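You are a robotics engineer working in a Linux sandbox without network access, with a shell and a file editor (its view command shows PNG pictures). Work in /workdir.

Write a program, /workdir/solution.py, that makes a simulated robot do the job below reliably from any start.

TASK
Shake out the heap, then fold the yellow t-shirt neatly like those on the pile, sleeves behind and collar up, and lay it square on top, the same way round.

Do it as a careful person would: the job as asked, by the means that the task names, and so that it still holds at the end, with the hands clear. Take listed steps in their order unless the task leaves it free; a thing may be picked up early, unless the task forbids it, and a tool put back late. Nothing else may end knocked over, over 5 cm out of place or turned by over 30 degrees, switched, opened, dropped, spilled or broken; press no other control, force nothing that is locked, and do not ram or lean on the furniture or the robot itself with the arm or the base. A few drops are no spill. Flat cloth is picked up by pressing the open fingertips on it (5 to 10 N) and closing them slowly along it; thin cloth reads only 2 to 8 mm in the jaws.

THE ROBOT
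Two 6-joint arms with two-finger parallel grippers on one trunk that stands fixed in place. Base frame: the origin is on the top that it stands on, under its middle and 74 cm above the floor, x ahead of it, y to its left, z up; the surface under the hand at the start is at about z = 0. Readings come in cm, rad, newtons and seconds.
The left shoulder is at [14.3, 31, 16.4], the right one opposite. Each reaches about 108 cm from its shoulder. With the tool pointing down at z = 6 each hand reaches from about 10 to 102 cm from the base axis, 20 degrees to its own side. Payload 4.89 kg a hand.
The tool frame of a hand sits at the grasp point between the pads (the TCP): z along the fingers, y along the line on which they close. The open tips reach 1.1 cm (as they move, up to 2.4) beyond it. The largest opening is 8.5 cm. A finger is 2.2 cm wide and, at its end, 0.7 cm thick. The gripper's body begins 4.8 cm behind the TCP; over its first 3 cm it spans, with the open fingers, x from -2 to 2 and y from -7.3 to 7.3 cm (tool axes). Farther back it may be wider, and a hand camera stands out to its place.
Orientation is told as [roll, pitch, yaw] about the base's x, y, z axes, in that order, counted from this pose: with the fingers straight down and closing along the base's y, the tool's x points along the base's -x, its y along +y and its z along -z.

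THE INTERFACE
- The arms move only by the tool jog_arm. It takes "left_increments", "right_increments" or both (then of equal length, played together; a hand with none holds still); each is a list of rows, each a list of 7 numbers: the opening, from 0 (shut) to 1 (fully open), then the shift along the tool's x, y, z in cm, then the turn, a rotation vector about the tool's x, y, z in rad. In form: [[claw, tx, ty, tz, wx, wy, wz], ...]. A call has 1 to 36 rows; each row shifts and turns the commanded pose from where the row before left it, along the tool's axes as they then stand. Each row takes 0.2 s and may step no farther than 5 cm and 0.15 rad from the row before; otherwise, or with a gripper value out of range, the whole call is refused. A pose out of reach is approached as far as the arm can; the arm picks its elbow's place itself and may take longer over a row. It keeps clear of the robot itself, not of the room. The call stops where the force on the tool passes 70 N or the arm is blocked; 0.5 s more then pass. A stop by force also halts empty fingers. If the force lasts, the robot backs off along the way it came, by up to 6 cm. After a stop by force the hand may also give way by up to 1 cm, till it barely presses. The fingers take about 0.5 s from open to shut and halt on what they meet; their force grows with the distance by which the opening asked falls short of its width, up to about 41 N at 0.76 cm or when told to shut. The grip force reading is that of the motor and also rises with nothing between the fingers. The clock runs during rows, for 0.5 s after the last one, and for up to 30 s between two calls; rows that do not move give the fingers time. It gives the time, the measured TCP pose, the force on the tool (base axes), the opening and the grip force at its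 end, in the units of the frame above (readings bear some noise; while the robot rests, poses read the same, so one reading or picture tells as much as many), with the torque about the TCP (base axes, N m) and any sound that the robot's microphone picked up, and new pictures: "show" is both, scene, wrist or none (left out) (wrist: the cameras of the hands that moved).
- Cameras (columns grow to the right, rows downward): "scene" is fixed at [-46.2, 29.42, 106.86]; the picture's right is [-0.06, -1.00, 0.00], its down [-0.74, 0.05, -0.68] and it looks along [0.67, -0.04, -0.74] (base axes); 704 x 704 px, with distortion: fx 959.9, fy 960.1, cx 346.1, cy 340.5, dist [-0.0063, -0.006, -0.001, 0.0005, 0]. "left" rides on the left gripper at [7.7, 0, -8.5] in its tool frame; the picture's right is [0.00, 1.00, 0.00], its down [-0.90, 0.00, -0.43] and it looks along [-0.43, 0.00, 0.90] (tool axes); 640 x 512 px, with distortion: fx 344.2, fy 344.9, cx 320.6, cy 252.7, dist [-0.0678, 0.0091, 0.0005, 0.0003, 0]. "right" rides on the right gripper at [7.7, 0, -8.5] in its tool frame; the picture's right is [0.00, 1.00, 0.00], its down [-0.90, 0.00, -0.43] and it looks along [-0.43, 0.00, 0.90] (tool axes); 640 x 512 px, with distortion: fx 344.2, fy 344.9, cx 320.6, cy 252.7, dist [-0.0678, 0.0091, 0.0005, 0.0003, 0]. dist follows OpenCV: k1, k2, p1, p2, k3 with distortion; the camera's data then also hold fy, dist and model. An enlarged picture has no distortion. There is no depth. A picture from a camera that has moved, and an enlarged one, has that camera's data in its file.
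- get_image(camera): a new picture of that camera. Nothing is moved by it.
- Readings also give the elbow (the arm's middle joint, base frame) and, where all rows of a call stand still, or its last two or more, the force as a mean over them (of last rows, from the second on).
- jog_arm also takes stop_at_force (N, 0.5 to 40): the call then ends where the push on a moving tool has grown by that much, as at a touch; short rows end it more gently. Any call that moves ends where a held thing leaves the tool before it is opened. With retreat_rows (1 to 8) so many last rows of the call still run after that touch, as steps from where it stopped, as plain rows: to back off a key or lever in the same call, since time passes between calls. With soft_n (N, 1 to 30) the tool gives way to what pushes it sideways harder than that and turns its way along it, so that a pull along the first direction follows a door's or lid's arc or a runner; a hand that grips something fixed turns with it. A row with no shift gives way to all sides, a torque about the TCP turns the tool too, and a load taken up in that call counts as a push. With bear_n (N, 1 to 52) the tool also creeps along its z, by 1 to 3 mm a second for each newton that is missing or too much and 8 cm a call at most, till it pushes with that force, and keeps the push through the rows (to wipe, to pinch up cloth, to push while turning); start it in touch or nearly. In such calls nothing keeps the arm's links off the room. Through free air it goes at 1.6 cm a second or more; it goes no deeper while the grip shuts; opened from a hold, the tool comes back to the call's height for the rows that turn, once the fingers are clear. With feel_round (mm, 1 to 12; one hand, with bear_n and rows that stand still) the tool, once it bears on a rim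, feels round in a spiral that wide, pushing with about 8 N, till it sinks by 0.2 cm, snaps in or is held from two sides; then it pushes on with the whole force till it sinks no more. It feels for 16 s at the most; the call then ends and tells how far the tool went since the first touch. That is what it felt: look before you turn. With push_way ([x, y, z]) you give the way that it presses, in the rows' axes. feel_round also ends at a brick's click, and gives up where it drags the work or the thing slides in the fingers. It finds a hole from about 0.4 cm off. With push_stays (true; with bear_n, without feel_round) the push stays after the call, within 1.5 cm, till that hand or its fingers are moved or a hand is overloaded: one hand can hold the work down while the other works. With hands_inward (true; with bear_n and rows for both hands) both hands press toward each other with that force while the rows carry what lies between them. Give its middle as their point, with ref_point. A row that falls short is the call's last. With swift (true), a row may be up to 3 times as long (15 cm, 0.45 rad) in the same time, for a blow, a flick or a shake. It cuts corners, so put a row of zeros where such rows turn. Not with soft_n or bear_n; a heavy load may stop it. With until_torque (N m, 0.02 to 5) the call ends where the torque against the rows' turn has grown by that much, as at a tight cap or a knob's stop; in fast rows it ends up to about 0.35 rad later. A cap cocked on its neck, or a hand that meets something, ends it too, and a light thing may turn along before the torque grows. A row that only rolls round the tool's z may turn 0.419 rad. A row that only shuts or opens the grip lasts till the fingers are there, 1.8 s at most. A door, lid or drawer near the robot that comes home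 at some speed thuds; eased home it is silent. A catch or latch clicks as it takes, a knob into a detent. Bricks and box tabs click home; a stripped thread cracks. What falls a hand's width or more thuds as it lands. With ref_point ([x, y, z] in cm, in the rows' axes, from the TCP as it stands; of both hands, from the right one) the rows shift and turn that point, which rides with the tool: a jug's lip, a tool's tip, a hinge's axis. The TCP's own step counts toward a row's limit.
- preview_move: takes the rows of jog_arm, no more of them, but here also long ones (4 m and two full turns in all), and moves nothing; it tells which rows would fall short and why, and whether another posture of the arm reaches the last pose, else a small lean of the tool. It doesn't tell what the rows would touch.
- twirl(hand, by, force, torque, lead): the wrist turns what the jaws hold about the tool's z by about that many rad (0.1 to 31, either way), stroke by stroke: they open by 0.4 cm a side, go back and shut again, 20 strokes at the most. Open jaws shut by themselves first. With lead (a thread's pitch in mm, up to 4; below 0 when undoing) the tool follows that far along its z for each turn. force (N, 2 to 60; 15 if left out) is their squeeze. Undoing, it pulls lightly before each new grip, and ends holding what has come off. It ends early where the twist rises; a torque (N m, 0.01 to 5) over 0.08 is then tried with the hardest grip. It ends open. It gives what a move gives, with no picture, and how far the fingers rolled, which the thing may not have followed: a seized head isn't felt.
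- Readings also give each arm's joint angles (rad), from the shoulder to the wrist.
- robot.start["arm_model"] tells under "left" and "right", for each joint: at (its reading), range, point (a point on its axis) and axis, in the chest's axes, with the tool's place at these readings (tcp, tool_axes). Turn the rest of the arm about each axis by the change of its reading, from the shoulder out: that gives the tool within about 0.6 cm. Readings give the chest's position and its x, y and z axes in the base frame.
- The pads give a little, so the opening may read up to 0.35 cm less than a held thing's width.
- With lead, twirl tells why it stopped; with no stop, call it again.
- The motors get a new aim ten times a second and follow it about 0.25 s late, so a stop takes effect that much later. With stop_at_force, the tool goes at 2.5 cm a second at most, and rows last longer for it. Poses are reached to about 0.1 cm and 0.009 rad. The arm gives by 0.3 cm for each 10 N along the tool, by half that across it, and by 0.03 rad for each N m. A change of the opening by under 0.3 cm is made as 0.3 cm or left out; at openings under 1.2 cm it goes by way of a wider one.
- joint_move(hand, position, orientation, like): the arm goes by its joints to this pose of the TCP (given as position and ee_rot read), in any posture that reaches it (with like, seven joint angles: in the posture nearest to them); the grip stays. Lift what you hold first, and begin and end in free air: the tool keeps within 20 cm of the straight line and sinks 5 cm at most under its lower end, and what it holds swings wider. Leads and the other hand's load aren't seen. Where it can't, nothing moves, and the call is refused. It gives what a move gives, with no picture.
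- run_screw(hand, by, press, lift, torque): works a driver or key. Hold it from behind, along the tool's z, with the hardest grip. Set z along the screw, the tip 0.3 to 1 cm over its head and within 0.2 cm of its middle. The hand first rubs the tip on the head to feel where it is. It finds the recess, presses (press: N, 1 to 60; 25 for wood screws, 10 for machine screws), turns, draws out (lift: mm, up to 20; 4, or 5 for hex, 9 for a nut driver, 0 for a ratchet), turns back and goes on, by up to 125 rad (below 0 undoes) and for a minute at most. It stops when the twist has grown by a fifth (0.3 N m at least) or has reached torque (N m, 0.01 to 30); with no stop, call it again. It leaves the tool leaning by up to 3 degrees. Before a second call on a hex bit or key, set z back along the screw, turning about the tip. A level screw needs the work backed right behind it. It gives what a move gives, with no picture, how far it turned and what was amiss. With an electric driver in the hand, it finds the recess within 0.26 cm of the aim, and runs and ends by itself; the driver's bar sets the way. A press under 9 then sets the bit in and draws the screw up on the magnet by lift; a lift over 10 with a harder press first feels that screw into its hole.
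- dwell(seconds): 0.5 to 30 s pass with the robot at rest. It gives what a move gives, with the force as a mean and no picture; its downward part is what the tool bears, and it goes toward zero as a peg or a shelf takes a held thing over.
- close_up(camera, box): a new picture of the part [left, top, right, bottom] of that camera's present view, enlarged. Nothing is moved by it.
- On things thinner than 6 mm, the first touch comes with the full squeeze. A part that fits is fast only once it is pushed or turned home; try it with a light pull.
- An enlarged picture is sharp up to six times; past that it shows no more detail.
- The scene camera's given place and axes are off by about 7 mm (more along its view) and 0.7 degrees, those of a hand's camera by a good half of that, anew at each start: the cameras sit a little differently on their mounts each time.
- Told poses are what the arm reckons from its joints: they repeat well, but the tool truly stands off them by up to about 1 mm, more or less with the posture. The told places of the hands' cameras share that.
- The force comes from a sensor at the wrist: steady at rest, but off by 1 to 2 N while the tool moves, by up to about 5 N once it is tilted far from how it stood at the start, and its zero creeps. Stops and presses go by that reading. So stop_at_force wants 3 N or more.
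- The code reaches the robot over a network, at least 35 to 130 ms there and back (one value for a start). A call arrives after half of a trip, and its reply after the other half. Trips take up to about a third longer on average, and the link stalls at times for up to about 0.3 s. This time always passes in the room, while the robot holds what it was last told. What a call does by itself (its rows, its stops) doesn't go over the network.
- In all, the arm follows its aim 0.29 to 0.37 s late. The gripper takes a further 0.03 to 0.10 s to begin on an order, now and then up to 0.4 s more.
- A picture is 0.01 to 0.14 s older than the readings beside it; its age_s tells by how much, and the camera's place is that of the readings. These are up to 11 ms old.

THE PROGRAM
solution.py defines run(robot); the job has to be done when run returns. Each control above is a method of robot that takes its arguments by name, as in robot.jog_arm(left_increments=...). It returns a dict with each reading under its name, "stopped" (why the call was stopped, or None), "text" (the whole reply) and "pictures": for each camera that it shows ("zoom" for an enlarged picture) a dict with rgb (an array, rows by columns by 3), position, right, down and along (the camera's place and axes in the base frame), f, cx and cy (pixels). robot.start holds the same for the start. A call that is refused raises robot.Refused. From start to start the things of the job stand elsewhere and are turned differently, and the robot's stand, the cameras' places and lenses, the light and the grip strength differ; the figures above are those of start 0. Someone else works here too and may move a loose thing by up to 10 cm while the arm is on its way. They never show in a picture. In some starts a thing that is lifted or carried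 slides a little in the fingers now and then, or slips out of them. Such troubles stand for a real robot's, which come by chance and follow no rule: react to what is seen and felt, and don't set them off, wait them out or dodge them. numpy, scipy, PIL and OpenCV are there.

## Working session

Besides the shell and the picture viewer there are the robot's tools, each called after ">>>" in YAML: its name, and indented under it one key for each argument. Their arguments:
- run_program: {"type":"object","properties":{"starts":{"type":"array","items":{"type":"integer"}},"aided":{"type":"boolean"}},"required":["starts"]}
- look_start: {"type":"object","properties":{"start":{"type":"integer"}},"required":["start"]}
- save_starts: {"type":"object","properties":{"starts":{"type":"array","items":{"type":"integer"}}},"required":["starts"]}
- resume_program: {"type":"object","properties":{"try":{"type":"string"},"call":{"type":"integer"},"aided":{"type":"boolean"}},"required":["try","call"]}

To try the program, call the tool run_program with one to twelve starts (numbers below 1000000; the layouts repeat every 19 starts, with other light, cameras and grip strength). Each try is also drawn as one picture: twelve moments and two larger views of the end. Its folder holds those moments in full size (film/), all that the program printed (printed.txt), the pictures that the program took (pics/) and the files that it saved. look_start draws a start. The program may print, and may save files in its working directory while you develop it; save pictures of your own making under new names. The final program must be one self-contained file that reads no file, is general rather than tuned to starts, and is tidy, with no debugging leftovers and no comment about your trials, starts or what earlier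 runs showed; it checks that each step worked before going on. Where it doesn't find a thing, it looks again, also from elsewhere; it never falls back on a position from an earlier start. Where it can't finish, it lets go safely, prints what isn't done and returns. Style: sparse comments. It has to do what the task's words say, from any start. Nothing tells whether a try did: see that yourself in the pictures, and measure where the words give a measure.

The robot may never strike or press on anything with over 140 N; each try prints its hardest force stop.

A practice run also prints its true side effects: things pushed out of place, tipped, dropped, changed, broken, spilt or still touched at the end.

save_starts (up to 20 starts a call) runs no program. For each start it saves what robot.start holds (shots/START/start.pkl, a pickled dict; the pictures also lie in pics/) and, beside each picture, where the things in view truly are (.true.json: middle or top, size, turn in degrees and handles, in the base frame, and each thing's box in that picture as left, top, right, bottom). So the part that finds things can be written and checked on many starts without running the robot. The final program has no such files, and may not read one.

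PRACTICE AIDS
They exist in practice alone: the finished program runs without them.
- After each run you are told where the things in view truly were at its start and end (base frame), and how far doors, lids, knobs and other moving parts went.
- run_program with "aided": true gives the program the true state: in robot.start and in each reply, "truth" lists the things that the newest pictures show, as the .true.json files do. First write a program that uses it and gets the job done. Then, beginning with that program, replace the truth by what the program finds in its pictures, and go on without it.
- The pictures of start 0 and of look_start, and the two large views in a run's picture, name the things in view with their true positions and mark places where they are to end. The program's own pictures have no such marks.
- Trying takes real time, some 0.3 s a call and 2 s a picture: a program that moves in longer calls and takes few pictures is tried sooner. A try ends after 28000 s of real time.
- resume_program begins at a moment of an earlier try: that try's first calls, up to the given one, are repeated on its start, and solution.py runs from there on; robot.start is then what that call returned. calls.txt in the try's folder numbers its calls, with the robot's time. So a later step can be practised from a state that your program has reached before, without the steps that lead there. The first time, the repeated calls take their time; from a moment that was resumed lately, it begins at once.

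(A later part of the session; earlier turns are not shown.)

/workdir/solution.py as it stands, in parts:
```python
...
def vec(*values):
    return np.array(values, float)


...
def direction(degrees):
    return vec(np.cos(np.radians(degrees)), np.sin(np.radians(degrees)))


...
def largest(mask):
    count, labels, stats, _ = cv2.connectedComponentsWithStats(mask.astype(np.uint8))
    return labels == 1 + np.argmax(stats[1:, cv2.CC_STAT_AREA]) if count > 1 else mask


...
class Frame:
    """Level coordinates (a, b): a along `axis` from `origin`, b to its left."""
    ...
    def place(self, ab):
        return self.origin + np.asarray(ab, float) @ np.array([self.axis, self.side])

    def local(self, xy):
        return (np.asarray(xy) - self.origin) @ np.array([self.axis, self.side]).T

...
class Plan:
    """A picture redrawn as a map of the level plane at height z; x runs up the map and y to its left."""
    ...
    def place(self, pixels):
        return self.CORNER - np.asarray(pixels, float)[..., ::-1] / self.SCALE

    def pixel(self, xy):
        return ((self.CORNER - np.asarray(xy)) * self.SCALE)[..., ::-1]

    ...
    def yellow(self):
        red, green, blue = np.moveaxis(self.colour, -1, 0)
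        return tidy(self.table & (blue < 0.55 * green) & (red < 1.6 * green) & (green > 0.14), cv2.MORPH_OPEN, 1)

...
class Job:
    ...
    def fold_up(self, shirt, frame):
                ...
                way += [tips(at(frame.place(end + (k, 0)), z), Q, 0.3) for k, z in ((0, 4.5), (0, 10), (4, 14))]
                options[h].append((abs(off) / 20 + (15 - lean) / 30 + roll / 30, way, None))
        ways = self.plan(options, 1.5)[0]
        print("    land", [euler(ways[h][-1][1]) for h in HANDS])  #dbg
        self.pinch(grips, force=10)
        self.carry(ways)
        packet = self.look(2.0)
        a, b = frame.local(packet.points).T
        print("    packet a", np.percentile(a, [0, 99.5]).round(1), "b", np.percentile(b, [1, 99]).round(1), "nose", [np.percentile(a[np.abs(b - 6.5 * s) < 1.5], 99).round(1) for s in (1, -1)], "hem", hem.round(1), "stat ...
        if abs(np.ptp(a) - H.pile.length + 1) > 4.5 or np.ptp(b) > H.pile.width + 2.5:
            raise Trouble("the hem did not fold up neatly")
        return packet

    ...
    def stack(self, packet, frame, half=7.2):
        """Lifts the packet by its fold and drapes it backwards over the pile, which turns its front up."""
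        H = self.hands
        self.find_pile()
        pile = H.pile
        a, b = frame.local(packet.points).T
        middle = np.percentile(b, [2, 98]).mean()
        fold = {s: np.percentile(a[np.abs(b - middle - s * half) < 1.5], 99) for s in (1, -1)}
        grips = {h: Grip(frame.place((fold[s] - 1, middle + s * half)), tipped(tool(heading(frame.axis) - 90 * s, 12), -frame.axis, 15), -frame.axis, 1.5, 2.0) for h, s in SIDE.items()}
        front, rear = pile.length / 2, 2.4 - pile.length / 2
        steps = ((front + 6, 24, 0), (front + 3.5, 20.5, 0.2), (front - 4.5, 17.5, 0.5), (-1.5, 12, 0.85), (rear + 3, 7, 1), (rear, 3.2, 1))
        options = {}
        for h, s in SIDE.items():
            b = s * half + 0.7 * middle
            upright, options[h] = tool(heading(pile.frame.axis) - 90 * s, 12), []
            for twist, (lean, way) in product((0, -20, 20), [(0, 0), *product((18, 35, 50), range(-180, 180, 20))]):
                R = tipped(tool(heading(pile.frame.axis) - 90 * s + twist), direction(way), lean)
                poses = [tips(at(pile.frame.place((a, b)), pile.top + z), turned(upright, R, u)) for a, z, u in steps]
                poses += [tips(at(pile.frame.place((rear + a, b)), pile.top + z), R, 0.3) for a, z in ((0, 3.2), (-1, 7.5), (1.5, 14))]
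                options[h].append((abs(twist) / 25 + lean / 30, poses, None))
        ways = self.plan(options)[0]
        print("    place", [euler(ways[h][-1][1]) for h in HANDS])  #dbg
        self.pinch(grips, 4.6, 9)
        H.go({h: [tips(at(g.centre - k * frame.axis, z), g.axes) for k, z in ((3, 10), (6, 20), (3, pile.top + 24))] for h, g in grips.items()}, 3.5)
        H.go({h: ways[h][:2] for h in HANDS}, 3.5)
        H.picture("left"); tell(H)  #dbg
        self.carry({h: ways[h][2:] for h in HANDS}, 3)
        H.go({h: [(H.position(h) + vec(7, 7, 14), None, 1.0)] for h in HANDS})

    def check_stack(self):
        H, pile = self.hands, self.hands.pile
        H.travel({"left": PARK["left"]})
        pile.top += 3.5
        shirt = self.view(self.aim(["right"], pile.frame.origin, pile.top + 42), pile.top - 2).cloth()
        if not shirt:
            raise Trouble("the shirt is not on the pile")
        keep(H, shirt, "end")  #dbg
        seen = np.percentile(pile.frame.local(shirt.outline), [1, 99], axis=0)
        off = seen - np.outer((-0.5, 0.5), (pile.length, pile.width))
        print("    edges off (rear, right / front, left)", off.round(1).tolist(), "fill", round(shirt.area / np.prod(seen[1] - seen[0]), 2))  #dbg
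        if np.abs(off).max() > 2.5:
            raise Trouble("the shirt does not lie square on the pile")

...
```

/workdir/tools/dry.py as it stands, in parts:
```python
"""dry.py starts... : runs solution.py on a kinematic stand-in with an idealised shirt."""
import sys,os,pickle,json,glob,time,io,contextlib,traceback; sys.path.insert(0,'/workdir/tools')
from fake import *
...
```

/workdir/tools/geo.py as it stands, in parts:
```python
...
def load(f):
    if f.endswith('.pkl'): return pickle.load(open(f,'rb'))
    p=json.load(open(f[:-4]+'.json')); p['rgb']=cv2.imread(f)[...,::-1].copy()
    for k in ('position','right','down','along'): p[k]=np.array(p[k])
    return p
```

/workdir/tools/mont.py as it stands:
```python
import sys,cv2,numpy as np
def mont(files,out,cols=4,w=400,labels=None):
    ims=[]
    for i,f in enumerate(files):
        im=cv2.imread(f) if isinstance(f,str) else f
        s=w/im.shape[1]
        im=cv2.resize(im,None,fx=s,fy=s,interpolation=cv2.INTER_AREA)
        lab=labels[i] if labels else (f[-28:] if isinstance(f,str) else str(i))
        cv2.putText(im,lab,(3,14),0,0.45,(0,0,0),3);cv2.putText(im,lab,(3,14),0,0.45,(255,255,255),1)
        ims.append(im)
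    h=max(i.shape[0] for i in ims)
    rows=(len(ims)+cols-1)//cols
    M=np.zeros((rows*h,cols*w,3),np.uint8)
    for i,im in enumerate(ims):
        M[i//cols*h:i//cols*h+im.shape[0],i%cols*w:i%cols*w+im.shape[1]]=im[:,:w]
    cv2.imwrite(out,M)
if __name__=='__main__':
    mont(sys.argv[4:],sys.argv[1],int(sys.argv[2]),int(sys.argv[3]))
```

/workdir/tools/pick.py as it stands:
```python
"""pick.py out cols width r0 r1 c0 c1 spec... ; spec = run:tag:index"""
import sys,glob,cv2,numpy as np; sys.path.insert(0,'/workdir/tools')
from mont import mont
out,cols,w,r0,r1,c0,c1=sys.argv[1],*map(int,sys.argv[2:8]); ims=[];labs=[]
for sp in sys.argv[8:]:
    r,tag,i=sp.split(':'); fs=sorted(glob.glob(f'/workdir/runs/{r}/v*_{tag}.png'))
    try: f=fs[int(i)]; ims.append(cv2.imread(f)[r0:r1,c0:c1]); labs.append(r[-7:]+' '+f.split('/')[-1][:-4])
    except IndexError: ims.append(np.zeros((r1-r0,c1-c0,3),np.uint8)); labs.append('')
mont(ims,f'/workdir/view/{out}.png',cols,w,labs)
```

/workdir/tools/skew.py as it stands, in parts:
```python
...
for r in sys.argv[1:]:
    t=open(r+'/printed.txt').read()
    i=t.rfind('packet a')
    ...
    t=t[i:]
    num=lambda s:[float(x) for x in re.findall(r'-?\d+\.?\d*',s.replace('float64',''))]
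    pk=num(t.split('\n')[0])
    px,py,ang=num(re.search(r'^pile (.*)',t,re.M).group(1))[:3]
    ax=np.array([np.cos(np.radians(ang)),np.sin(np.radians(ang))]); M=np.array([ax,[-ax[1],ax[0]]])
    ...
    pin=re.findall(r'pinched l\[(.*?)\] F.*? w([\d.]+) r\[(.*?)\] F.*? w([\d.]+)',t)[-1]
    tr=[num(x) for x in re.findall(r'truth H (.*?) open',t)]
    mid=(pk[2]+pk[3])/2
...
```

View /workdir/view/ends.png

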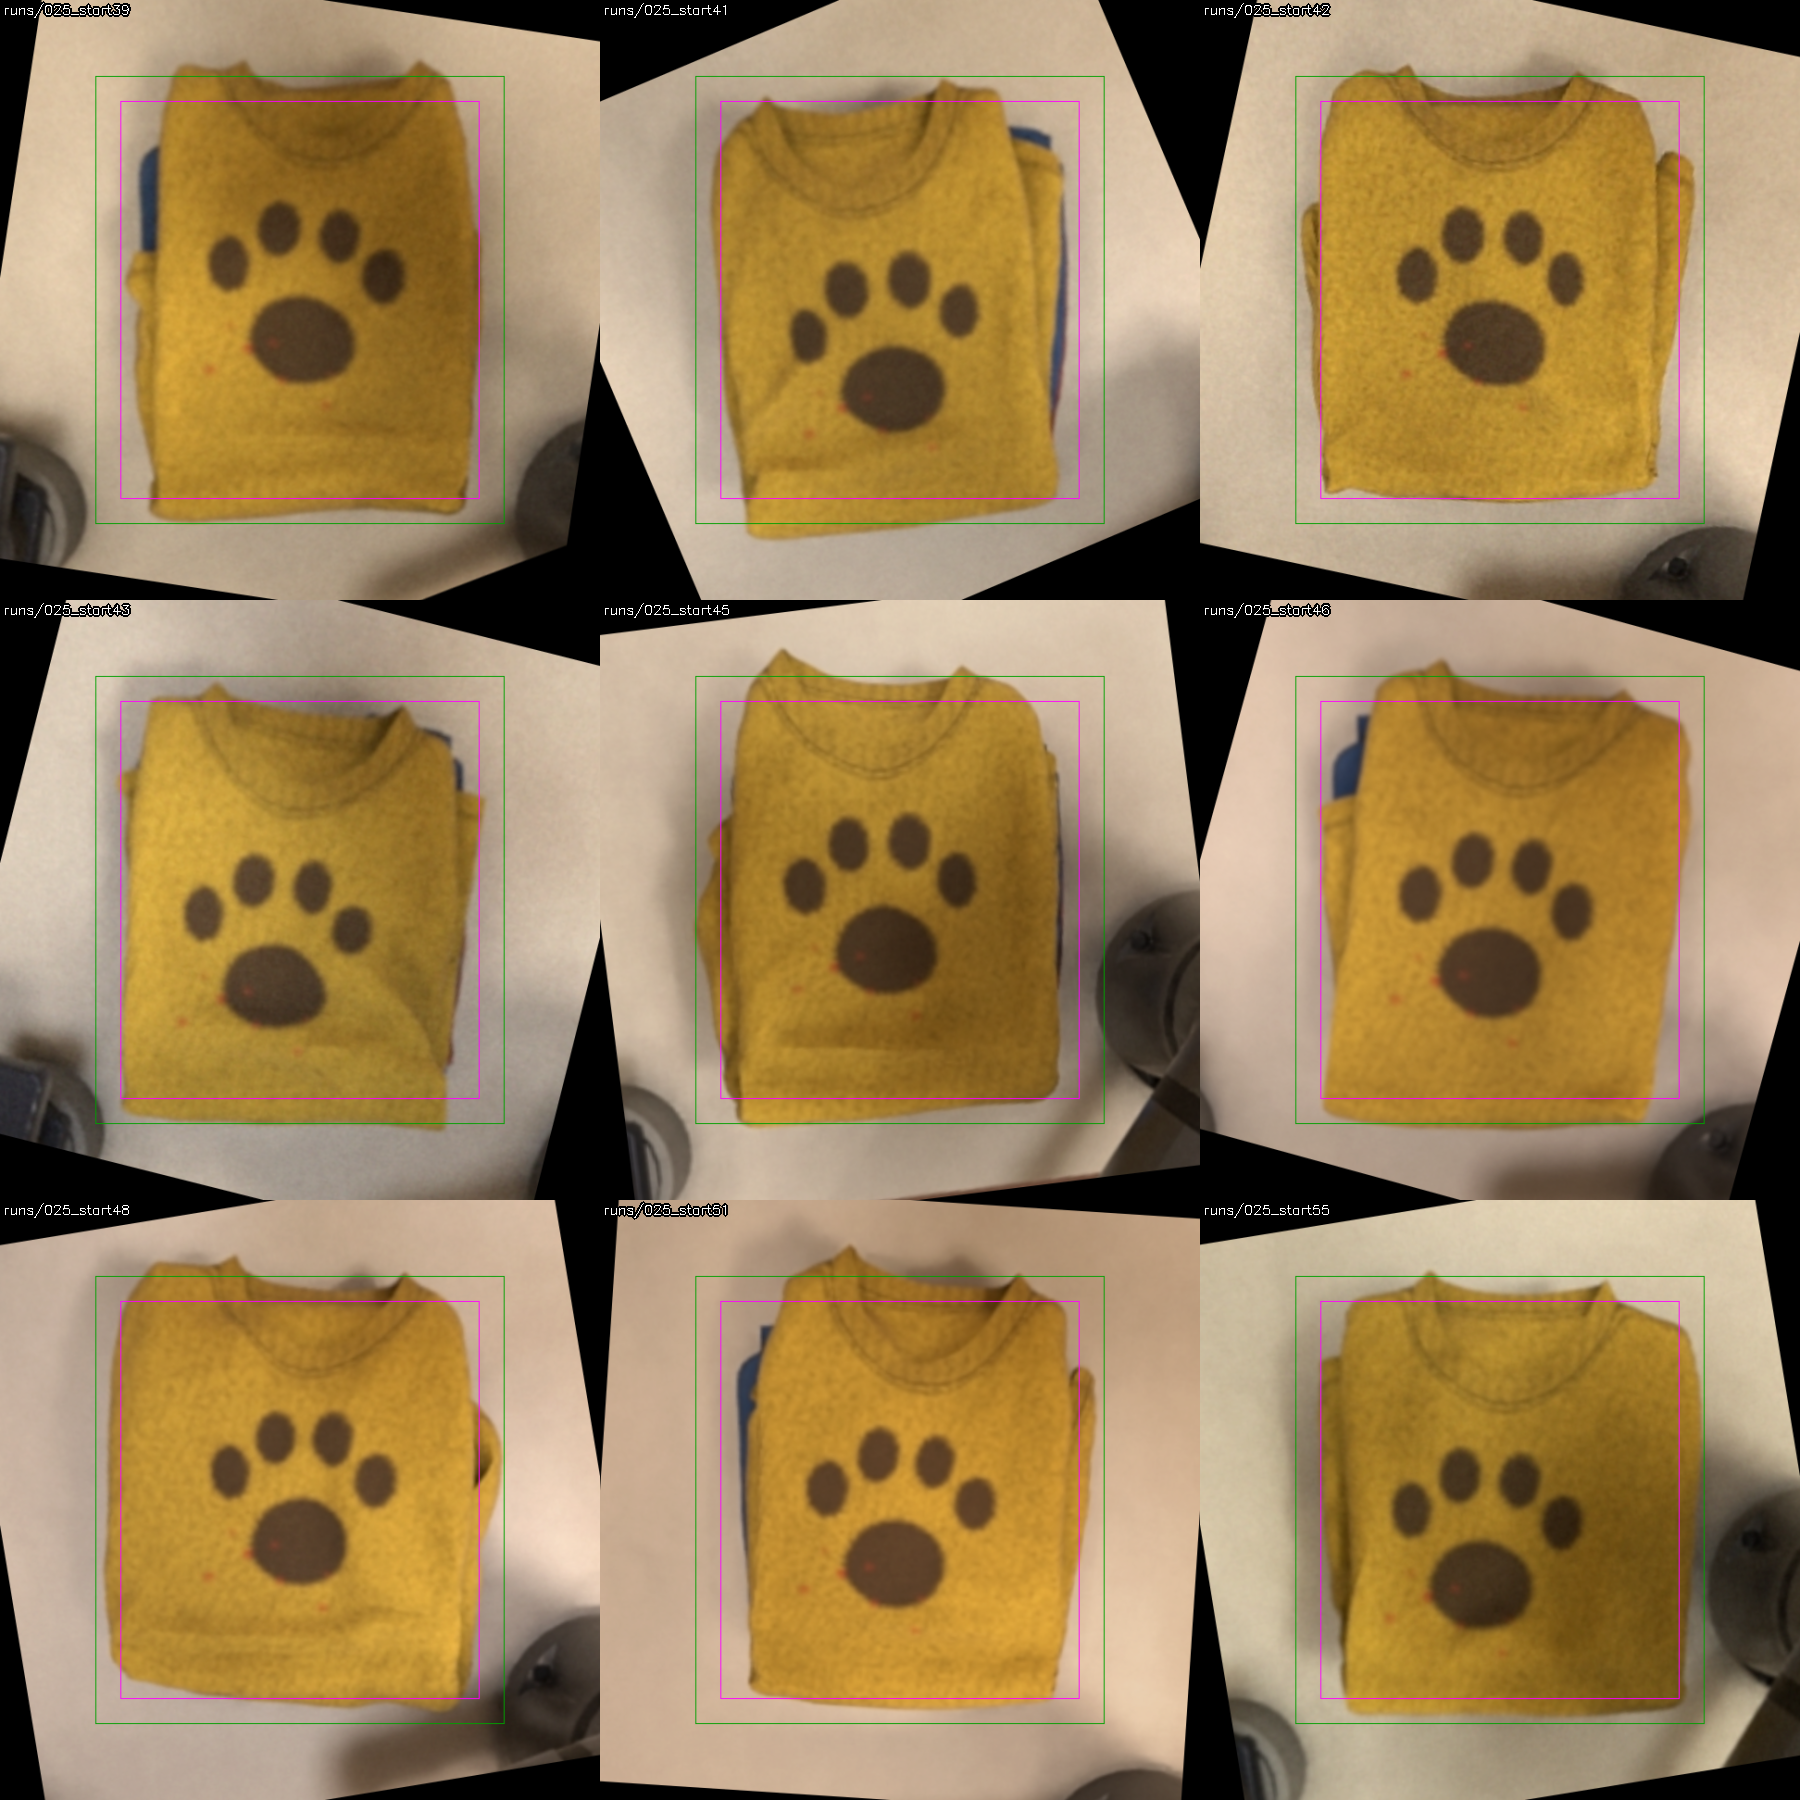

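```bash
cd /workdir && ls runs | tr '\n' ' '; echo; ls -la src/*.py | awk '{print $6,$7,$8,$9}'; grep -n "^def \|^#\|\"\"\"" src/e1[0-5].py src/ex*.py src/x[1-3].py | cut -c1-150; ls /workdir/*.md /workdir/notes* 2>/dev/null
```

```text
002_start14 003_start14 004_start14 005_start10 005_start12 005_start14 006_start1 006_start10 006_start11 006_start13 006_start14 006_start17 006_start6 006_start8 007_start14 008_start14 009_start14 010_start14 011_start14 012_start14 013_start14 014_start14 015_start14 016_start14 017_start14 018_start0 018_start11 018_start17 018_start18 018_start3 018_start6 019_start11 019_start14 019_start17 019_start2 019_start3 019_start7 020_start7 021_start7 022_start19 022_start22 022_start24 022_start28 022_start31 022_start33 022_start35 022_start37 023_start33 024_start19 025_start38 025_start39 025_start40 025_start41 025_start42 025_start43 025_start44 025_start45 025_start46 025_start48 025_start51 025_start55 026_start57 026_start59 026_start62 026_start63 026_start64 026_start66 026_start67 026_start68 026_start69 026_start72 026_start73 026_start75 
Dec 27 16:04 src/a_motion.py
Dec 27 09:13 src/a_motion_old.py
Dec 27 16:04 src/b_see.py
Dec 27 09:05 src/b_see_old.py
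Dec 27 05:36 src/base.py
Dec 27 16:06 src/c_job.py
Dec 27 16:04 src/dbg.py
Dec 27 09:13 src/dbg_old.py
Dec 27 05:25 src/e1.py
Dec 27 07:30 src/e10.py
Dec 27 07:39 src/e11.py
Dec 27 07:42 src/e12.py
Dec 27 07:58 src/e13.py
Dec 27 08:34 src/e14.py
Dec 27 08:42 src/e15.py
Dec 27 05:27 src/e2.py
Dec 27 05:36 src/e3.py
Dec 27 05:44 src/e4.py
Dec 27 06:18 src/e5.py
Dec 27 06:43 src/e6.py
Dec 27 06:54 src/e7.py
Dec 27 07:06 src/e8.py
Dec 27 07:13 src/e9.py
Dec 27 06:17 src/ex.py
Dec 27 07:13 src/ex2.py
Dec 27 13:38 src/x0.py
Dec 27 11:25 src/x1.py
Dec 27 12:07 src/x2.py
Dec 27 13:38 src/x3.py
src/e10.py:2:def euler(R): return Rotation.from_matrix(R @ DOWN).as_euler("xyz", degrees=True).round(0)
src/e10.py:4:def across(way, leans, tilts, slack=(0, -15, 15)):
src/e10.py:5:    """(cost, yaw, axes): closing along `way`; lean about the closing line; tilt of the fingers towards `way`"""
src/e10.py:9:def half(H, hem, down, length):
src/e10.py:36:def transfer(H, P, m, down, centre, u):
src/e10.py:65:def run(robot):
src/e11.py:2:def euler(R): return Rotation.from_matrix(R @ DOWN).as_euler("xyz", degrees=True).round(0)
src/e11.py:4:def across(way, leans, tilts, slack=(0, -15, 15)):
src/e11.py:5:    """(cost, yaw, axes): closing along `way`; lean about the closing line; tilt of the fingers towards `way`"""
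src/e11.py:9:def half(H, hem, down, length):
src/e11.py:40:def transfer(H, P, m, down, centre, u):
src/e11.py:70:def run(robot):
src/e12.py:2:def euler(R): return Rotation.from_matrix(R @ DOWN).as_euler("xyz", degrees=True).round(0)
src/e12.py:4:def across(way, leans, tilts, slack=(0, -15, 15)):
src/e12.py:5:    """(cost, yaw, axes): closing along `way`; lean about the closing line; tilt of the fingers towards `way`"""
src/e12.py:9:def half(H, hem, down, length):
src/e12.py:41:def transfer(H, P, m, down, centre, u):
src/e12.py:71:def run(robot):
src/e13.py:3:def euler(R): return Rotation.from_matrix(R @ DOWN).as_euler("xyz", degrees=True).round(0)
src/e13.py:5:def half(H, down):
src/e13.py:24:def transfer(H, P, m, down, centre, u, half=8.8):
src/e13.py:59:def run(robot):
src/e14.py:4:def euler(R): return Rotation.from_matrix(R @ DOWN).as_euler("xyz", degrees=True).round(0)
src/e14.py:6:def half(H, down):
src/e14.py:30:def transfer(H, P, m, down, centre, u, half=8.6):
src/e14.py:69:def run(robot):
src/e15.py:4:def euler(R): return Rotation.from_matrix(R @ DOWN).as_euler("xyz", degrees=True).round(0)
src/e15.py:6:def grab(H, grips, opening=4.2, force=9):
src/e15.py:7:    """grips: hand -> (centre, axes, height, shift)"""
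src/e15.py:15:def fold_side(H, O, down, s, tip, corner, b0=9.0):
src/e15.py:43:def half(H, P, m, down):
src/e15.py:72:def lift(H, P, m, down, half=7.2):
src/e15.py:84:def place(H, centre, u, half=7.2):
src/e15.py:106:def run(robot):
src/ex.py:3:def pinch(H, grips, opening=4.5, force=7, rows=6):
src/ex.py:11:def shake(H, hands, d, n=2):
src/ex.py:14:def view(H, h, tag):
src/ex.py:19:def snap(H, cam, tag, box=None):
src/ex.py:26:def look(H, tag, opening=0.4):
src/ex2.py:3:def pinch(H, grips, opening=4.2, force=7, rows=6, approach=True):
src/ex2.py:4:    """grips: hand -> (centre, axes, height of the cloth, level shift while closing)"""
src/ex2.py:14:def shake(H, hands, d, n=2):
src/ex2.py:17:def view(H, h, tag):
src/ex2.py:22:def snap(H, cam, tag, box=None):
src/ex2.py:29:def look(H, tag, opening=0.35):
src/ex2.py:35:def tips(p, R, claw=0.0):
src/ex2.py:36:    """pose with the shut fingertips at p"""
src/ex2.py:39:def grips_along(closing, slack=(0, -20, 20)):
src/ex2.py:40:    """(cost, axes) of tools that close along a level direction"""
src/x1.py:2:def lay_by_hem(self, shirt, variant):
src/x1.py:29:def run(robot):
src/x2.py:2:def run(robot):
src/x3.py:2:def flipflop(job, shirt, ends, half, lateral, there=True):
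src/x3.py:32:def run(robot):
```

```bash
cd /workdir && sed -n 25,200p src/e9.py | cut -c1-200; echo ------; sed -n 1,100p src/e8.py | cut -c1-200 | head -30; echo -----; sed -n 9,64p src/e10.py | cut -c1-190
```

```text
    return look(H, "side")

def run(robot):
    H = Hands(robot); H.walls = vec(64, 55.5)
    O = vec(13.8, 18.8); down = unit(vec(58.7, 19.1) - O)
    P, m, t = fold_side(H, O, down, -1, vec(24.2, -6.5), vec(58.8, 1.9))
    if t is None: return
    c = np.array(t["own_corners"])[:, :2]
    corner = c[:2][np.argmax(c[:2, 1])]; tip = c[2:][np.argmax(c[2:, 1])]
    O2 = np.array(t["neck"][:2]) + (0, 0.3); down = unit(corner - perp(down) * 16.9 - O2)
    fold_side(H, O2, down, 1, tip + (0.5, 0.6), corner)
------

def run(robot):
    H = Hands(robot); H.walls = vec(64, 55.5)
    eL, nL = vec(50.8, 35.7), unit(vec(0.35, -0.93))
    eR, nR = vec(32.6, 13.3), unit(vec(0.97, -0.23))
    gL, gR = eL + 1.2 * nL, eR + 1.0 * nR
    RL = tipped(tool(heading(nL) - 90), direction(heading(nL) + 90), 15); RR = tool(heading(nR) + 90)
    H.go({"left": [(at(gL, 25), RL, 0.5), (at(gL, 10),)], "right": [(vec(35, 0, 25), tool(40), 0.5), (at(gR, 10), RR)]})
    pinch(H, {"left": (gL, RL, 0.7), "right": (gR, RR, 0.7)})
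    C = 18.5
    def pair(x, z, lean, y=C, twist=0, inward=0, D=27.0):
        return {"left": (vec(x, y + D / 2, z), tipped(tool(-90 - twist, inward), (1, 0), lean)), "right": (vec(x, y - D / 2, z), tipped(tool(90 + twist, inward), (1, 0), lean))}
    H.go({h: [(at(H.position(h), 15),), pair(40, 50, 0)[h]] for h in HANDS}); note(H, "up")
    shake(H, HANDS, vec(0, 0, -8))
    H.go({h: [pair(40, 49, 0, inward=20, twist=30)[h], pair(40, 48, 10)[h], pair(56, 47, 20)[h], pair(36, 26, -5)[h], pair(25, 14, -25, inward=15)[h]] for h in HANDS}, step=[4.8, 4.8, 4.8, 4.5, 4]); n
    snap(H, "scene", "low"); tell(H)
    H.go({h: [pair(22.5, 7, -30, inward=15, D=19)[h], pair(21.5, 2.9, -35, inward=10, D=14)[h]] for h in HANDS}, step=3); note(H, "in")
    snap(H, "scene", "in"); tell(H); snap(H, "left", "in"); snap(H, "right", "in")
    H.go({h: [pair(21, 2.8, -38, inward=10, D=27.5)[h]] for h in HANDS}, step=2); note(H, "out")
    P, m, t = look(H, "flat")
-----
def half(H, hem, down, length):
    side = perp(down); options = {}; grips = {}
    for h, s in zip(HANDS, (1, -1)):
        grips[h] = g = hem + s * 7.6 * side - 2.2 * down
        options[h] = [(c, [(at(g, 2) - 12 * R[:, 2], R, 0.5), tips(at(g, 0.3), R, 0.5)]) for c, yaw, R in across(down, (0, -12, 12, -25, 25), [(0, 0), (8, 0.3), (14, 0.8), (20, 2)])]
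    ways, room = H.choose(options, 1.5)
    print([euler(ways[h][0][1]) for h in HANDS])
    H.travel({h: ways[h][0] for h in HANDS})
    pinch(H, {h: (grips[h], ways[h][0][1], 2.0, -1.0 * down) for h in HANDS})
    for h in HANDS:
        start = grips[h] - down; end = grips[h] + (2.2 - length + 4.8) * down; R0 = H.axes(h); r = np.linalg.norm(end - start) / 2
        options[h] = []
        for c, yaw, R in across(down, (0, -15, 15, -30, 30), [(15, 0), (0, 0.2), (-12, 0.6), (-24, 1.2), (-36, 2)]):
            if R[:, 1] @ R0[:, 1] < 0: continue
            way = [tips(at((start + end) / 2 + r * np.cos(f) * down, 0.5 + 3 * u + 0.62 * r * np.sin(f)), blend((0, R0, 0), (0, R, 0), u)[1]) for u in np.linspace(0, 1, 7)[1:] for f in [np.p
            options[h].append((c, way + [tips(at(end, 3.5), R, 0.3), tips(at(end - 4.5 * down, 3.2), R, 0.3), tips(at(end - 3 * down, 9), R, 0.3)]))
    ways, room = H.choose(options, 1.5)
    print([euler(ways[h][-1][1]) for h in HANDS])
    H.go({h: ways[h][:3] for h in HANDS}, step=3.5); snap(H, "scene", "mid")
    H.go({h: ways[h][3:6] for h in HANDS}, step=3.5); note(H, "over"); snap(H, "scene", "over"); tell(H)
    H.go({h: ways[h][6:7] for h in HANDS}); snap(H, "scene", "open"); tell(H)
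    H.go({h: ways[h][7:] for h in HANDS}, step=2)
    H.travel({"left": LOOK, "right": PARK["right"]})
    P, m, t = view(H, "left", "half")
    snap(H, "scene", "half", (350, 330, 560, 500))
    return P, m

def transfer(H, P, m, down, centre, u):
    P = Plan(P.picture, 2.0, H.walls); m = P.cloth()
    pts = P.xy[m]; a, b = pts @ down, pts @ perp(down)
    b0 = (np.percentile(b, 2) + np.percentile(b, 98)) / 2; a1 = np.percentile(a[abs(b - b0) < 4], 99.5)
    print("pack", a.min().round(1), a1.round(1), np.percentile(b, [1, 99]).round(1))
    g = (a1 - 1.6) * down + b0 * perp(down)
    R0 = tool(heading(down) - 90)
    H.travel({"left": (at(g, 14), R0, 0.62), "right": (vec(15, -82, 54), tool(-95, 0), 0.3)}); snap(H, "right", "park")
    pinch(H, {"left": (g, R0, 3.2, -1.3 * down)}, opening=5.2)
    snap(H, "scene", "pinch", (350, 330, 560, 500))
    H.go({"left": [tips(at(g - 3 * down, 11), R0), tips(at(g - 5 * down, 20), R0), tips(at(g - 3 * down, 28), R0)]}, step=3.5); note(H, "lifted")
    snap(H, "scene", "lift"); tell(H)
    options = []
    for c, yaw, R in across(u, (0, -15, 15, -30, 30), [(30, 0), (15, 0.2), (0, 0.5), (-15, 1), (-30, 2)], (0,)):
        if R[:, 1] @ R0[:, 1] > 0:
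            R1 = tool(yaw)
            options.append((c, [tips(at(centre + 20 * u, 27), R1), tips(at(centre + 17 * u, 24), R1), tips(at(centre + 8 * u, 22), R1), tips(at(centre - 3 * u, 14), blend((0, R1, 0), (0, R, 
    ways, room = H.choose({"left": options}); way = ways["left"]; print(euler(way[-1][1]))
    H.go({"left": way[:2]}, step=3.5); snap(H, "scene", "front"); snap(H, "left", "front"); tell(H)
    H.go({"left": way[2:4]}, step=3); snap(H, "scene", "drape"); snap(H, "left", "drape"); tell(H)
    H.go({"left": way[4:]}, step=3); note(H, "placed"); snap(H, "scene", "placed"); tell(H)
    p, R, _ = H.pose("left")
    H.go({"left": [(p, R, 0.35)]})
    H.go({"left": [(p - at(3 * u, 0), R, 0.35), (p - at(3 * u, -8), R, 0.35)]}, step=2)
    H.go({"left": [(at(centre + vec(5, 3), 30), tool(-60, 0))]})
    H.travel({"left": (at(centre + vec(10, 3), 40), tool(0, -14), 1.0)})
    P = Plan(H.picture("left"), 8, H.walls); keep(H, P, "end", P.cloth()); tell(H)
    snap(H, "scene", "end", (150, 470, 400, 670))
```

```bash
cd /workdir && cat runs/026_start68/pics/106_left.json | head -c 900; echo; cat > /tmp/h1.py <<'E'
import sys,glob,json,re; sys.path.insert(0,'/workdir/tools'); sys.path.insert(0,'/workdir')
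from solution import *
from mont import mont
ims=[];labs=[]
for r in sorted(glob.glob('/workdir/runs/02[56]_*')):
    t=open(r+'/printed.txt').read(); i=t.rfind('packet a')
    if i<0 or 'edges off' not in t[i:]: continue
    t=t[i:]; num=lambda s:[float(x) for x in re.findall(r'-?\d+\.?\d*',s.replace('float64',''))]
    pk=num(t.split('\n')[0]); px,py,ang,L,W,top=num(re.search(r'^pile (.*)',t,re.M).group(1))
    tr=[num(x) for x in re.findall(r'truth H (.*?) open',t)][1]
    f=sorted(glob.glob(r+'/pics/*_left.png'))[-1]; j=json.load(open(f[:-3]+'json'))
    pic={k:(np.array(v) if isinstance(v,list) else v) for k,v in j.items()}; pic['rgb']=cv2.imread(f)[...,::-1].copy()
    if 'f' not in pic: pic['f']=pic['fx']
    fr=Frame((px,py),direction(ang))
    plan=Plan(pic,top+1,vec(64,70)); y=plan.yellow()
    ab=fr.local(plan.xy); near=(np.abs(ab[...,0]-L/2-3.5)<7)&(ab[...,1]>0)&(ab[...,1]<17)
    y=largest(y&near); a,b=ab[y].T
    ac=np.median(a[b>b.max()-5])
    fb,rb=b[a>ac+0.8].max(),b[a<ac-0.8].max()
    print(r[-11:],'front %.1f rear %.1f'%(fb,rb),'ac %.1f'%(ac-L/2-3.5),'N',fr.local(tr[12:14])[1].round(1),'Hl',max(fr.local(tr[0:2])[1],fr.local(tr[3:5])[1]).round(1),'packet b',pk[2:4],'pred N %.1f'%(fb-pk[3]))
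    im=np.clip(plan.colour*170,0,255).astype(np.uint8)[...,::-1].copy()
    for p in ((ac+1.5,fb),(ac-1.5,rb)): cv2.circle(im,tuple(plan.pixel(fr.place(p)).astype(int).tolist()),3,(0,0,255),-1)
    c=plan.pixel(fr.place((L/2+3.5,3))).astype(int); ims.append(im[c[1]-70:c[1]+70,c[0]-90:c[0]+90]); labs.append(r[-11:])
mont(ims,'/workdir/view/h1.png',5,340,labs)
E
python /tmp/h1.py
```

```text
{"position": [47.53, -12.94, 35.36], "right": [0.9942, -0.1066, 0.0148], "down": [-0.0925, -0.7754, 0.6247], "along": [-0.0552, -0.6224, -0.7808], "f": 344.2, "cx": 320.6, "cy": 252.7, "fy": 344.9, "dist": [-0.0678, 0.0091, 0.0005, 0.0003, 0], "model": "radial", "age_s": 0.072}
025_start39 front 7.7 rear 7.1 ac -1.7 N -2.0 Hl 4.3 packet b [-8.0, 8.6] pred N -0.9
025_start41 front 9.6 rear 9.2 ac -0.3 N 0.7 Hl 5.2 packet b [-7.5, 9.4] pred N 0.2
025_start42 front 10.9 rear 10.7 ac -0.8 N -0.3 Hl 11.1 packet b [-8.6, 9.3] pred N 1.6
025_start43 front 10.4 rear 9.8 ac -0.1 N 0.7 Hl 5.9 packet b [-8.8, 9.2] pred N 1.2
025_start45 front 9.0 rear 8.7 ac -2.9 N 0.2 Hl 6.4 packet b [-8.8, 8.8] pred N 0.2
025_start46 front 9.4 rear 9.1 ac -2.1 N -0.8 Hl 5.9 packet b [-8.1, 9.2] pred N 0.2
025_start48 front 9.6 rear 9.1 ac 0.0 N -1.6 Hl 5.9 packet b [-9.6, 11.1] pred N -1.5
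025_start51 front 9.2 rear 8.2 ac 0.5 N -1.0 Hl 4.2 packet b [-8.4, 8.7] pred N 0.5
025_start55 front 10.0 rear 9.7 ac 0.2 N -1.7 Hl 5.8 packet b [-9.7, 8.5] pred N 1.5
026_start59 front 10.0 rear 9.1 ac -1.5 N 0.1 Hl 2.6 packet b [-11.6, 10.0] pred N -0.0
026_start62 front 9.9 rear 9.5 ac 0.6 N 2.3 Hl 7.5 packet b [-10.2, 9.3] pred N 0.6
026_start63 front 7.2 rear 8.8 ac -1.5 N -0.5 Hl 2.4 packet b [-9.2, 8.8] pred N -1.6
026_start64 front 9.9 rear 8.5 ac -1.4 N 0.5 Hl 3.2 packet b [-9.7, 9.2] pred N 0.7
026_start66 front 7.3 rear 7.0 ac -1.4 N -1.2 Hl 3.2 packet b [-9.2, 10.2] pred N -2.9
026_start67 front 8.2 rear 6.7 ac -0.3 N -0.4 Hl 2.7 packet b [-7.6, 9.3] pred N -1.1
026_start68 front 7.6 rear 9.0 ac -1.0 N -3.4 Hl 2.6 packet b [-9.4, 7.7] pred N -0.1
026_start69 front 10.7 rear 9.7 ac -0.7 N -1.9 Hl 5.4 packet b [-9.6, 11.5] pred N -0.8
026_start72 front 8.2 rear 8.1 ac -2.1 N -1.2 Hl 3.1 packet b [-10.0, 9.4] pred N -1.2
026_start73 front 9.7 rear 10.2 ac 1.3 N 1.7 Hl 2.9 packet b [-9.9, 9.1] pred N 0.6
026_start75 front 7.4 rear 6.4 ac -0.9 N -2.4 Hl 5.0 packet b [-8.1, 9.1] pred N -1.7
```

View /workdir/view/h1.png

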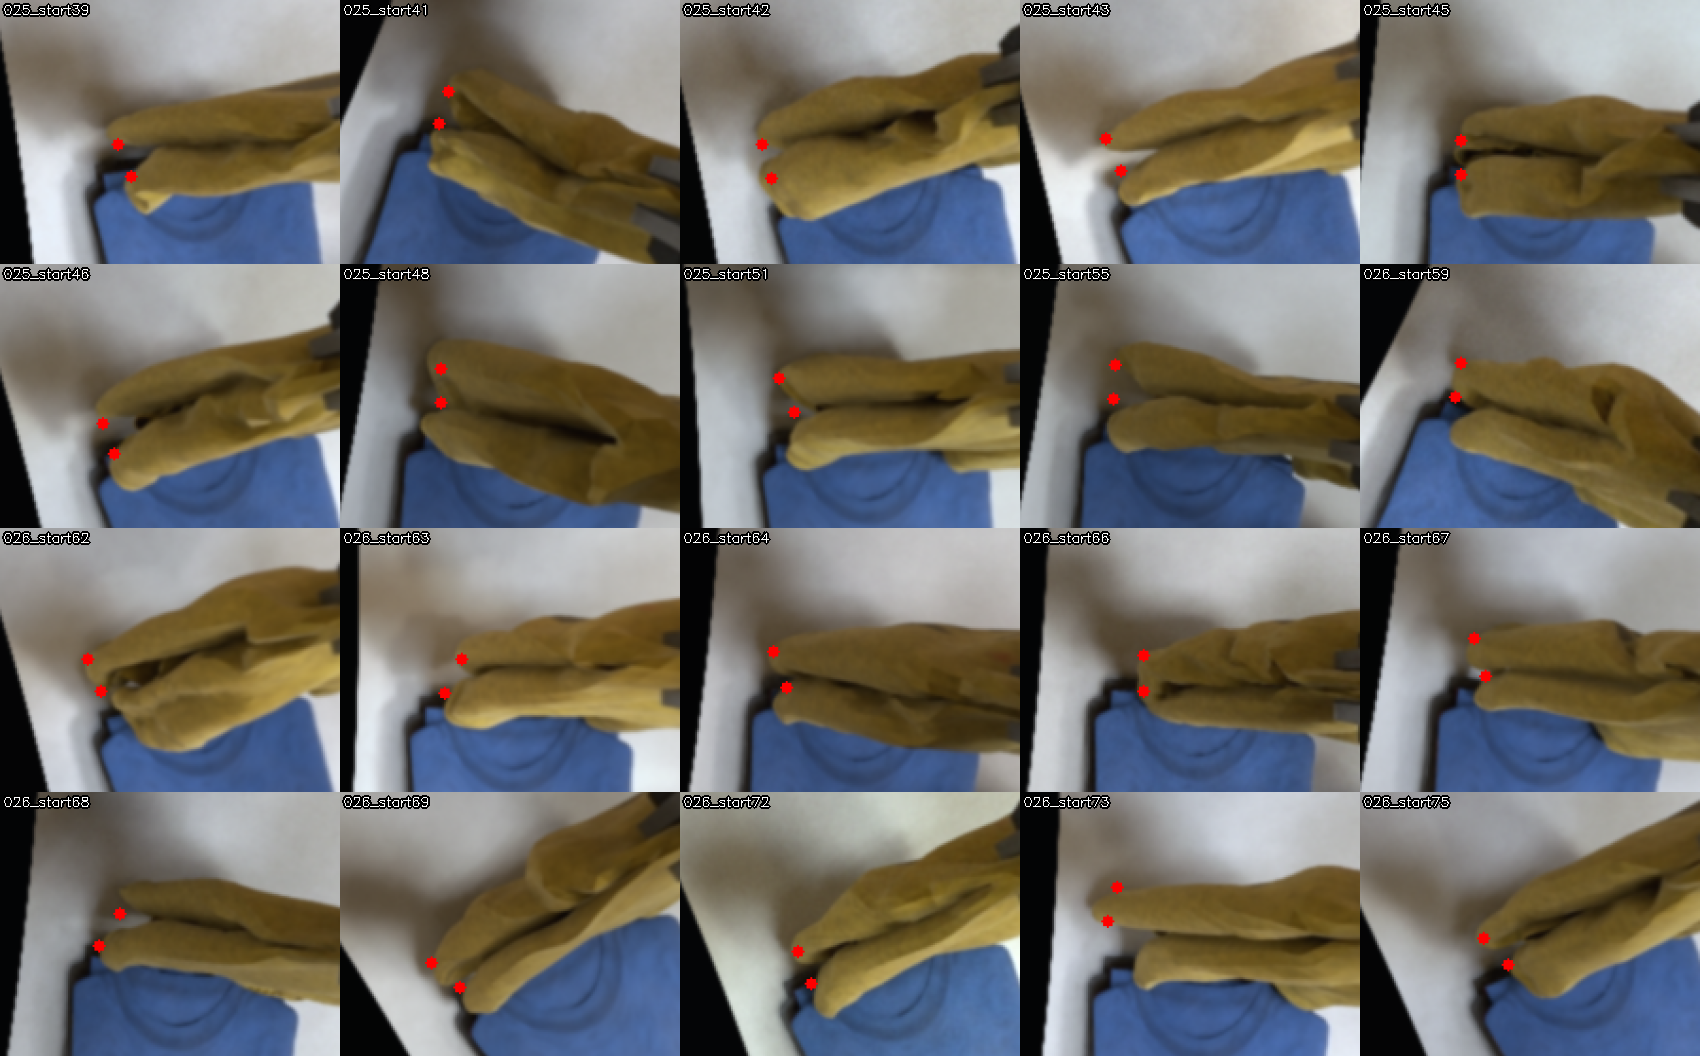

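```bash
cd /workdir && python tools/pick.py p1 4 460 60 400 150 490 026_start68:look:-5 026_start68:look:-4 026_start68:look:-2 026_start68:look:-1 026_start75:look:-5 026_start75:look:-4 026_start75:look:-2 026_start75:look:-1 026_start63:look:-4 026_start63:look:-3 026_start63:look:-2 026_start63:look:-1; for s in 68 75 63; do grep -a "flat?\|side \|line \|packet" runs/026_start$s/printed.txt | grep -v "v0" | cut -c1-250; done
```

```text
    flat? widths [33.2 33.2 33.2 33.4 33.4] middles [ 0.  -0.1  0.   0.1 -0. ] collar 0.26 hem [47.2 47.7] sleeves -25.7 17.5 [10.7 19.5] 0.9
    line 10.3 sleeve [23.5 25.6 25.5 23.6]
    side -1 edge [-0.4 -0.2 -0.2 -0.2 -0.2 -0.2 -0.4 -0.5 -0.7 -0.8 -1.1 -1.3 -1.6] bulge 0.3 hem 47.9 [10.7 19.5] 0.9
    line 9.3 sleeve [17.2 17.4 17.4 17.4]
    side 1 edge [-0.7  1.3  0.8 -0.7 -0.7 -0.5 -0.5 -0.5 -0.8 -0.8 -0.9 -1.3 -1.5] bulge 2.1 hem 47.0 [11.7 18.9] 2.1
    side 1 edge [-1.5 -1.5 -1.5 -1.3 -1.2 -1.  -0.8 -0.8 -0.8 -0.8 -0.8 -1.3 -1.5] bulge -0.2 hem 46.9 [11.7 18.9] 2.1
    packet a [ 0.4 22.5] b [-9.4  7.7] nose [np.float64(22.1), np.float64(22.4)] hem 46.4 station 44.7
    flat? widths [32.5 32.2 32.  32.  32. ] middles [ 0.4  0.1 -0.  -0.1 -0.5] collar 0.40 hem [45.  46.2] sleeves -19.1 19.8 [11.7 17.8] -1.2
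    line 9.3 sleeve [17.3 18.  18.4 19.1]
    side -1 edge [-0.8 -1.1 -1.  -1.  -0.9 -0.8 -0.8 -0.9 -0.8 -1.  -1.2 -1.5 -1.7] bulge 0.0 hem 46.0 [11.7 17.8] -1.2
    line 9.5 sleeve [17.8 18.1 19.6 19.6]
    side 1 edge [-0.2 -0.4  1.4 -0.4 -0.4 -0.2 -0.2 -0.3 -0.5 -0.9 -1.3 -1.6 -1.7] bulge 1.7 hem 45.6 [11.8 17.8] -1.3
    side 1 edge [-0.1 -0.2 -0.2 -0.3 -0.2 -0.2 -0.2 -0.3 -0.5 -0.8 -1.2 -1.5 -1.6] bulge 0.2 hem 45.6 [11.8 17.8] -1.3
    packet a [ 0.5 24.1] b [-8.1  9.1] nose [np.float64(24.1), np.float64(23.9)] hem 44.5 station 42.8
    flat? widths [32.9 32.8 32.8 32.9 33. ] middles [ 0.2  0.   0.  -0.  -0.1] collar 0.48 hem [46.6 47.5] sleeves -20.8 21.0 [11.  21.1] -2.8
    line 10.2 sleeve [20.4 20.7 20.8 20.2]
    side -1 edge [-0.6 -0.5 -0.6 -0.6 -0.5 -0.4 -0.5 -0.5 -0.4 -0.5 -0.6 -0.7 -1.1] bulge 0.0 hem 47.7 [11.  21.1] -2.8
    line 10.2 sleeve [19.4 20.2 20.8 20.7]
    side 1 edge [-1.3 -1.1 -1.1 -1.1 -1.  -0.8 -0.7 -0.6 -0.7 -0.8 -0.9 -0.9 -1.1] bulge -0.2 hem 47.4 [11.3 21. ] -3.0
    packet a [ 0.4 22.4] b [-9.2  8.8] nose [np.float64(22.3), np.float64(22.3)] hem 45.9 station 44.2
```

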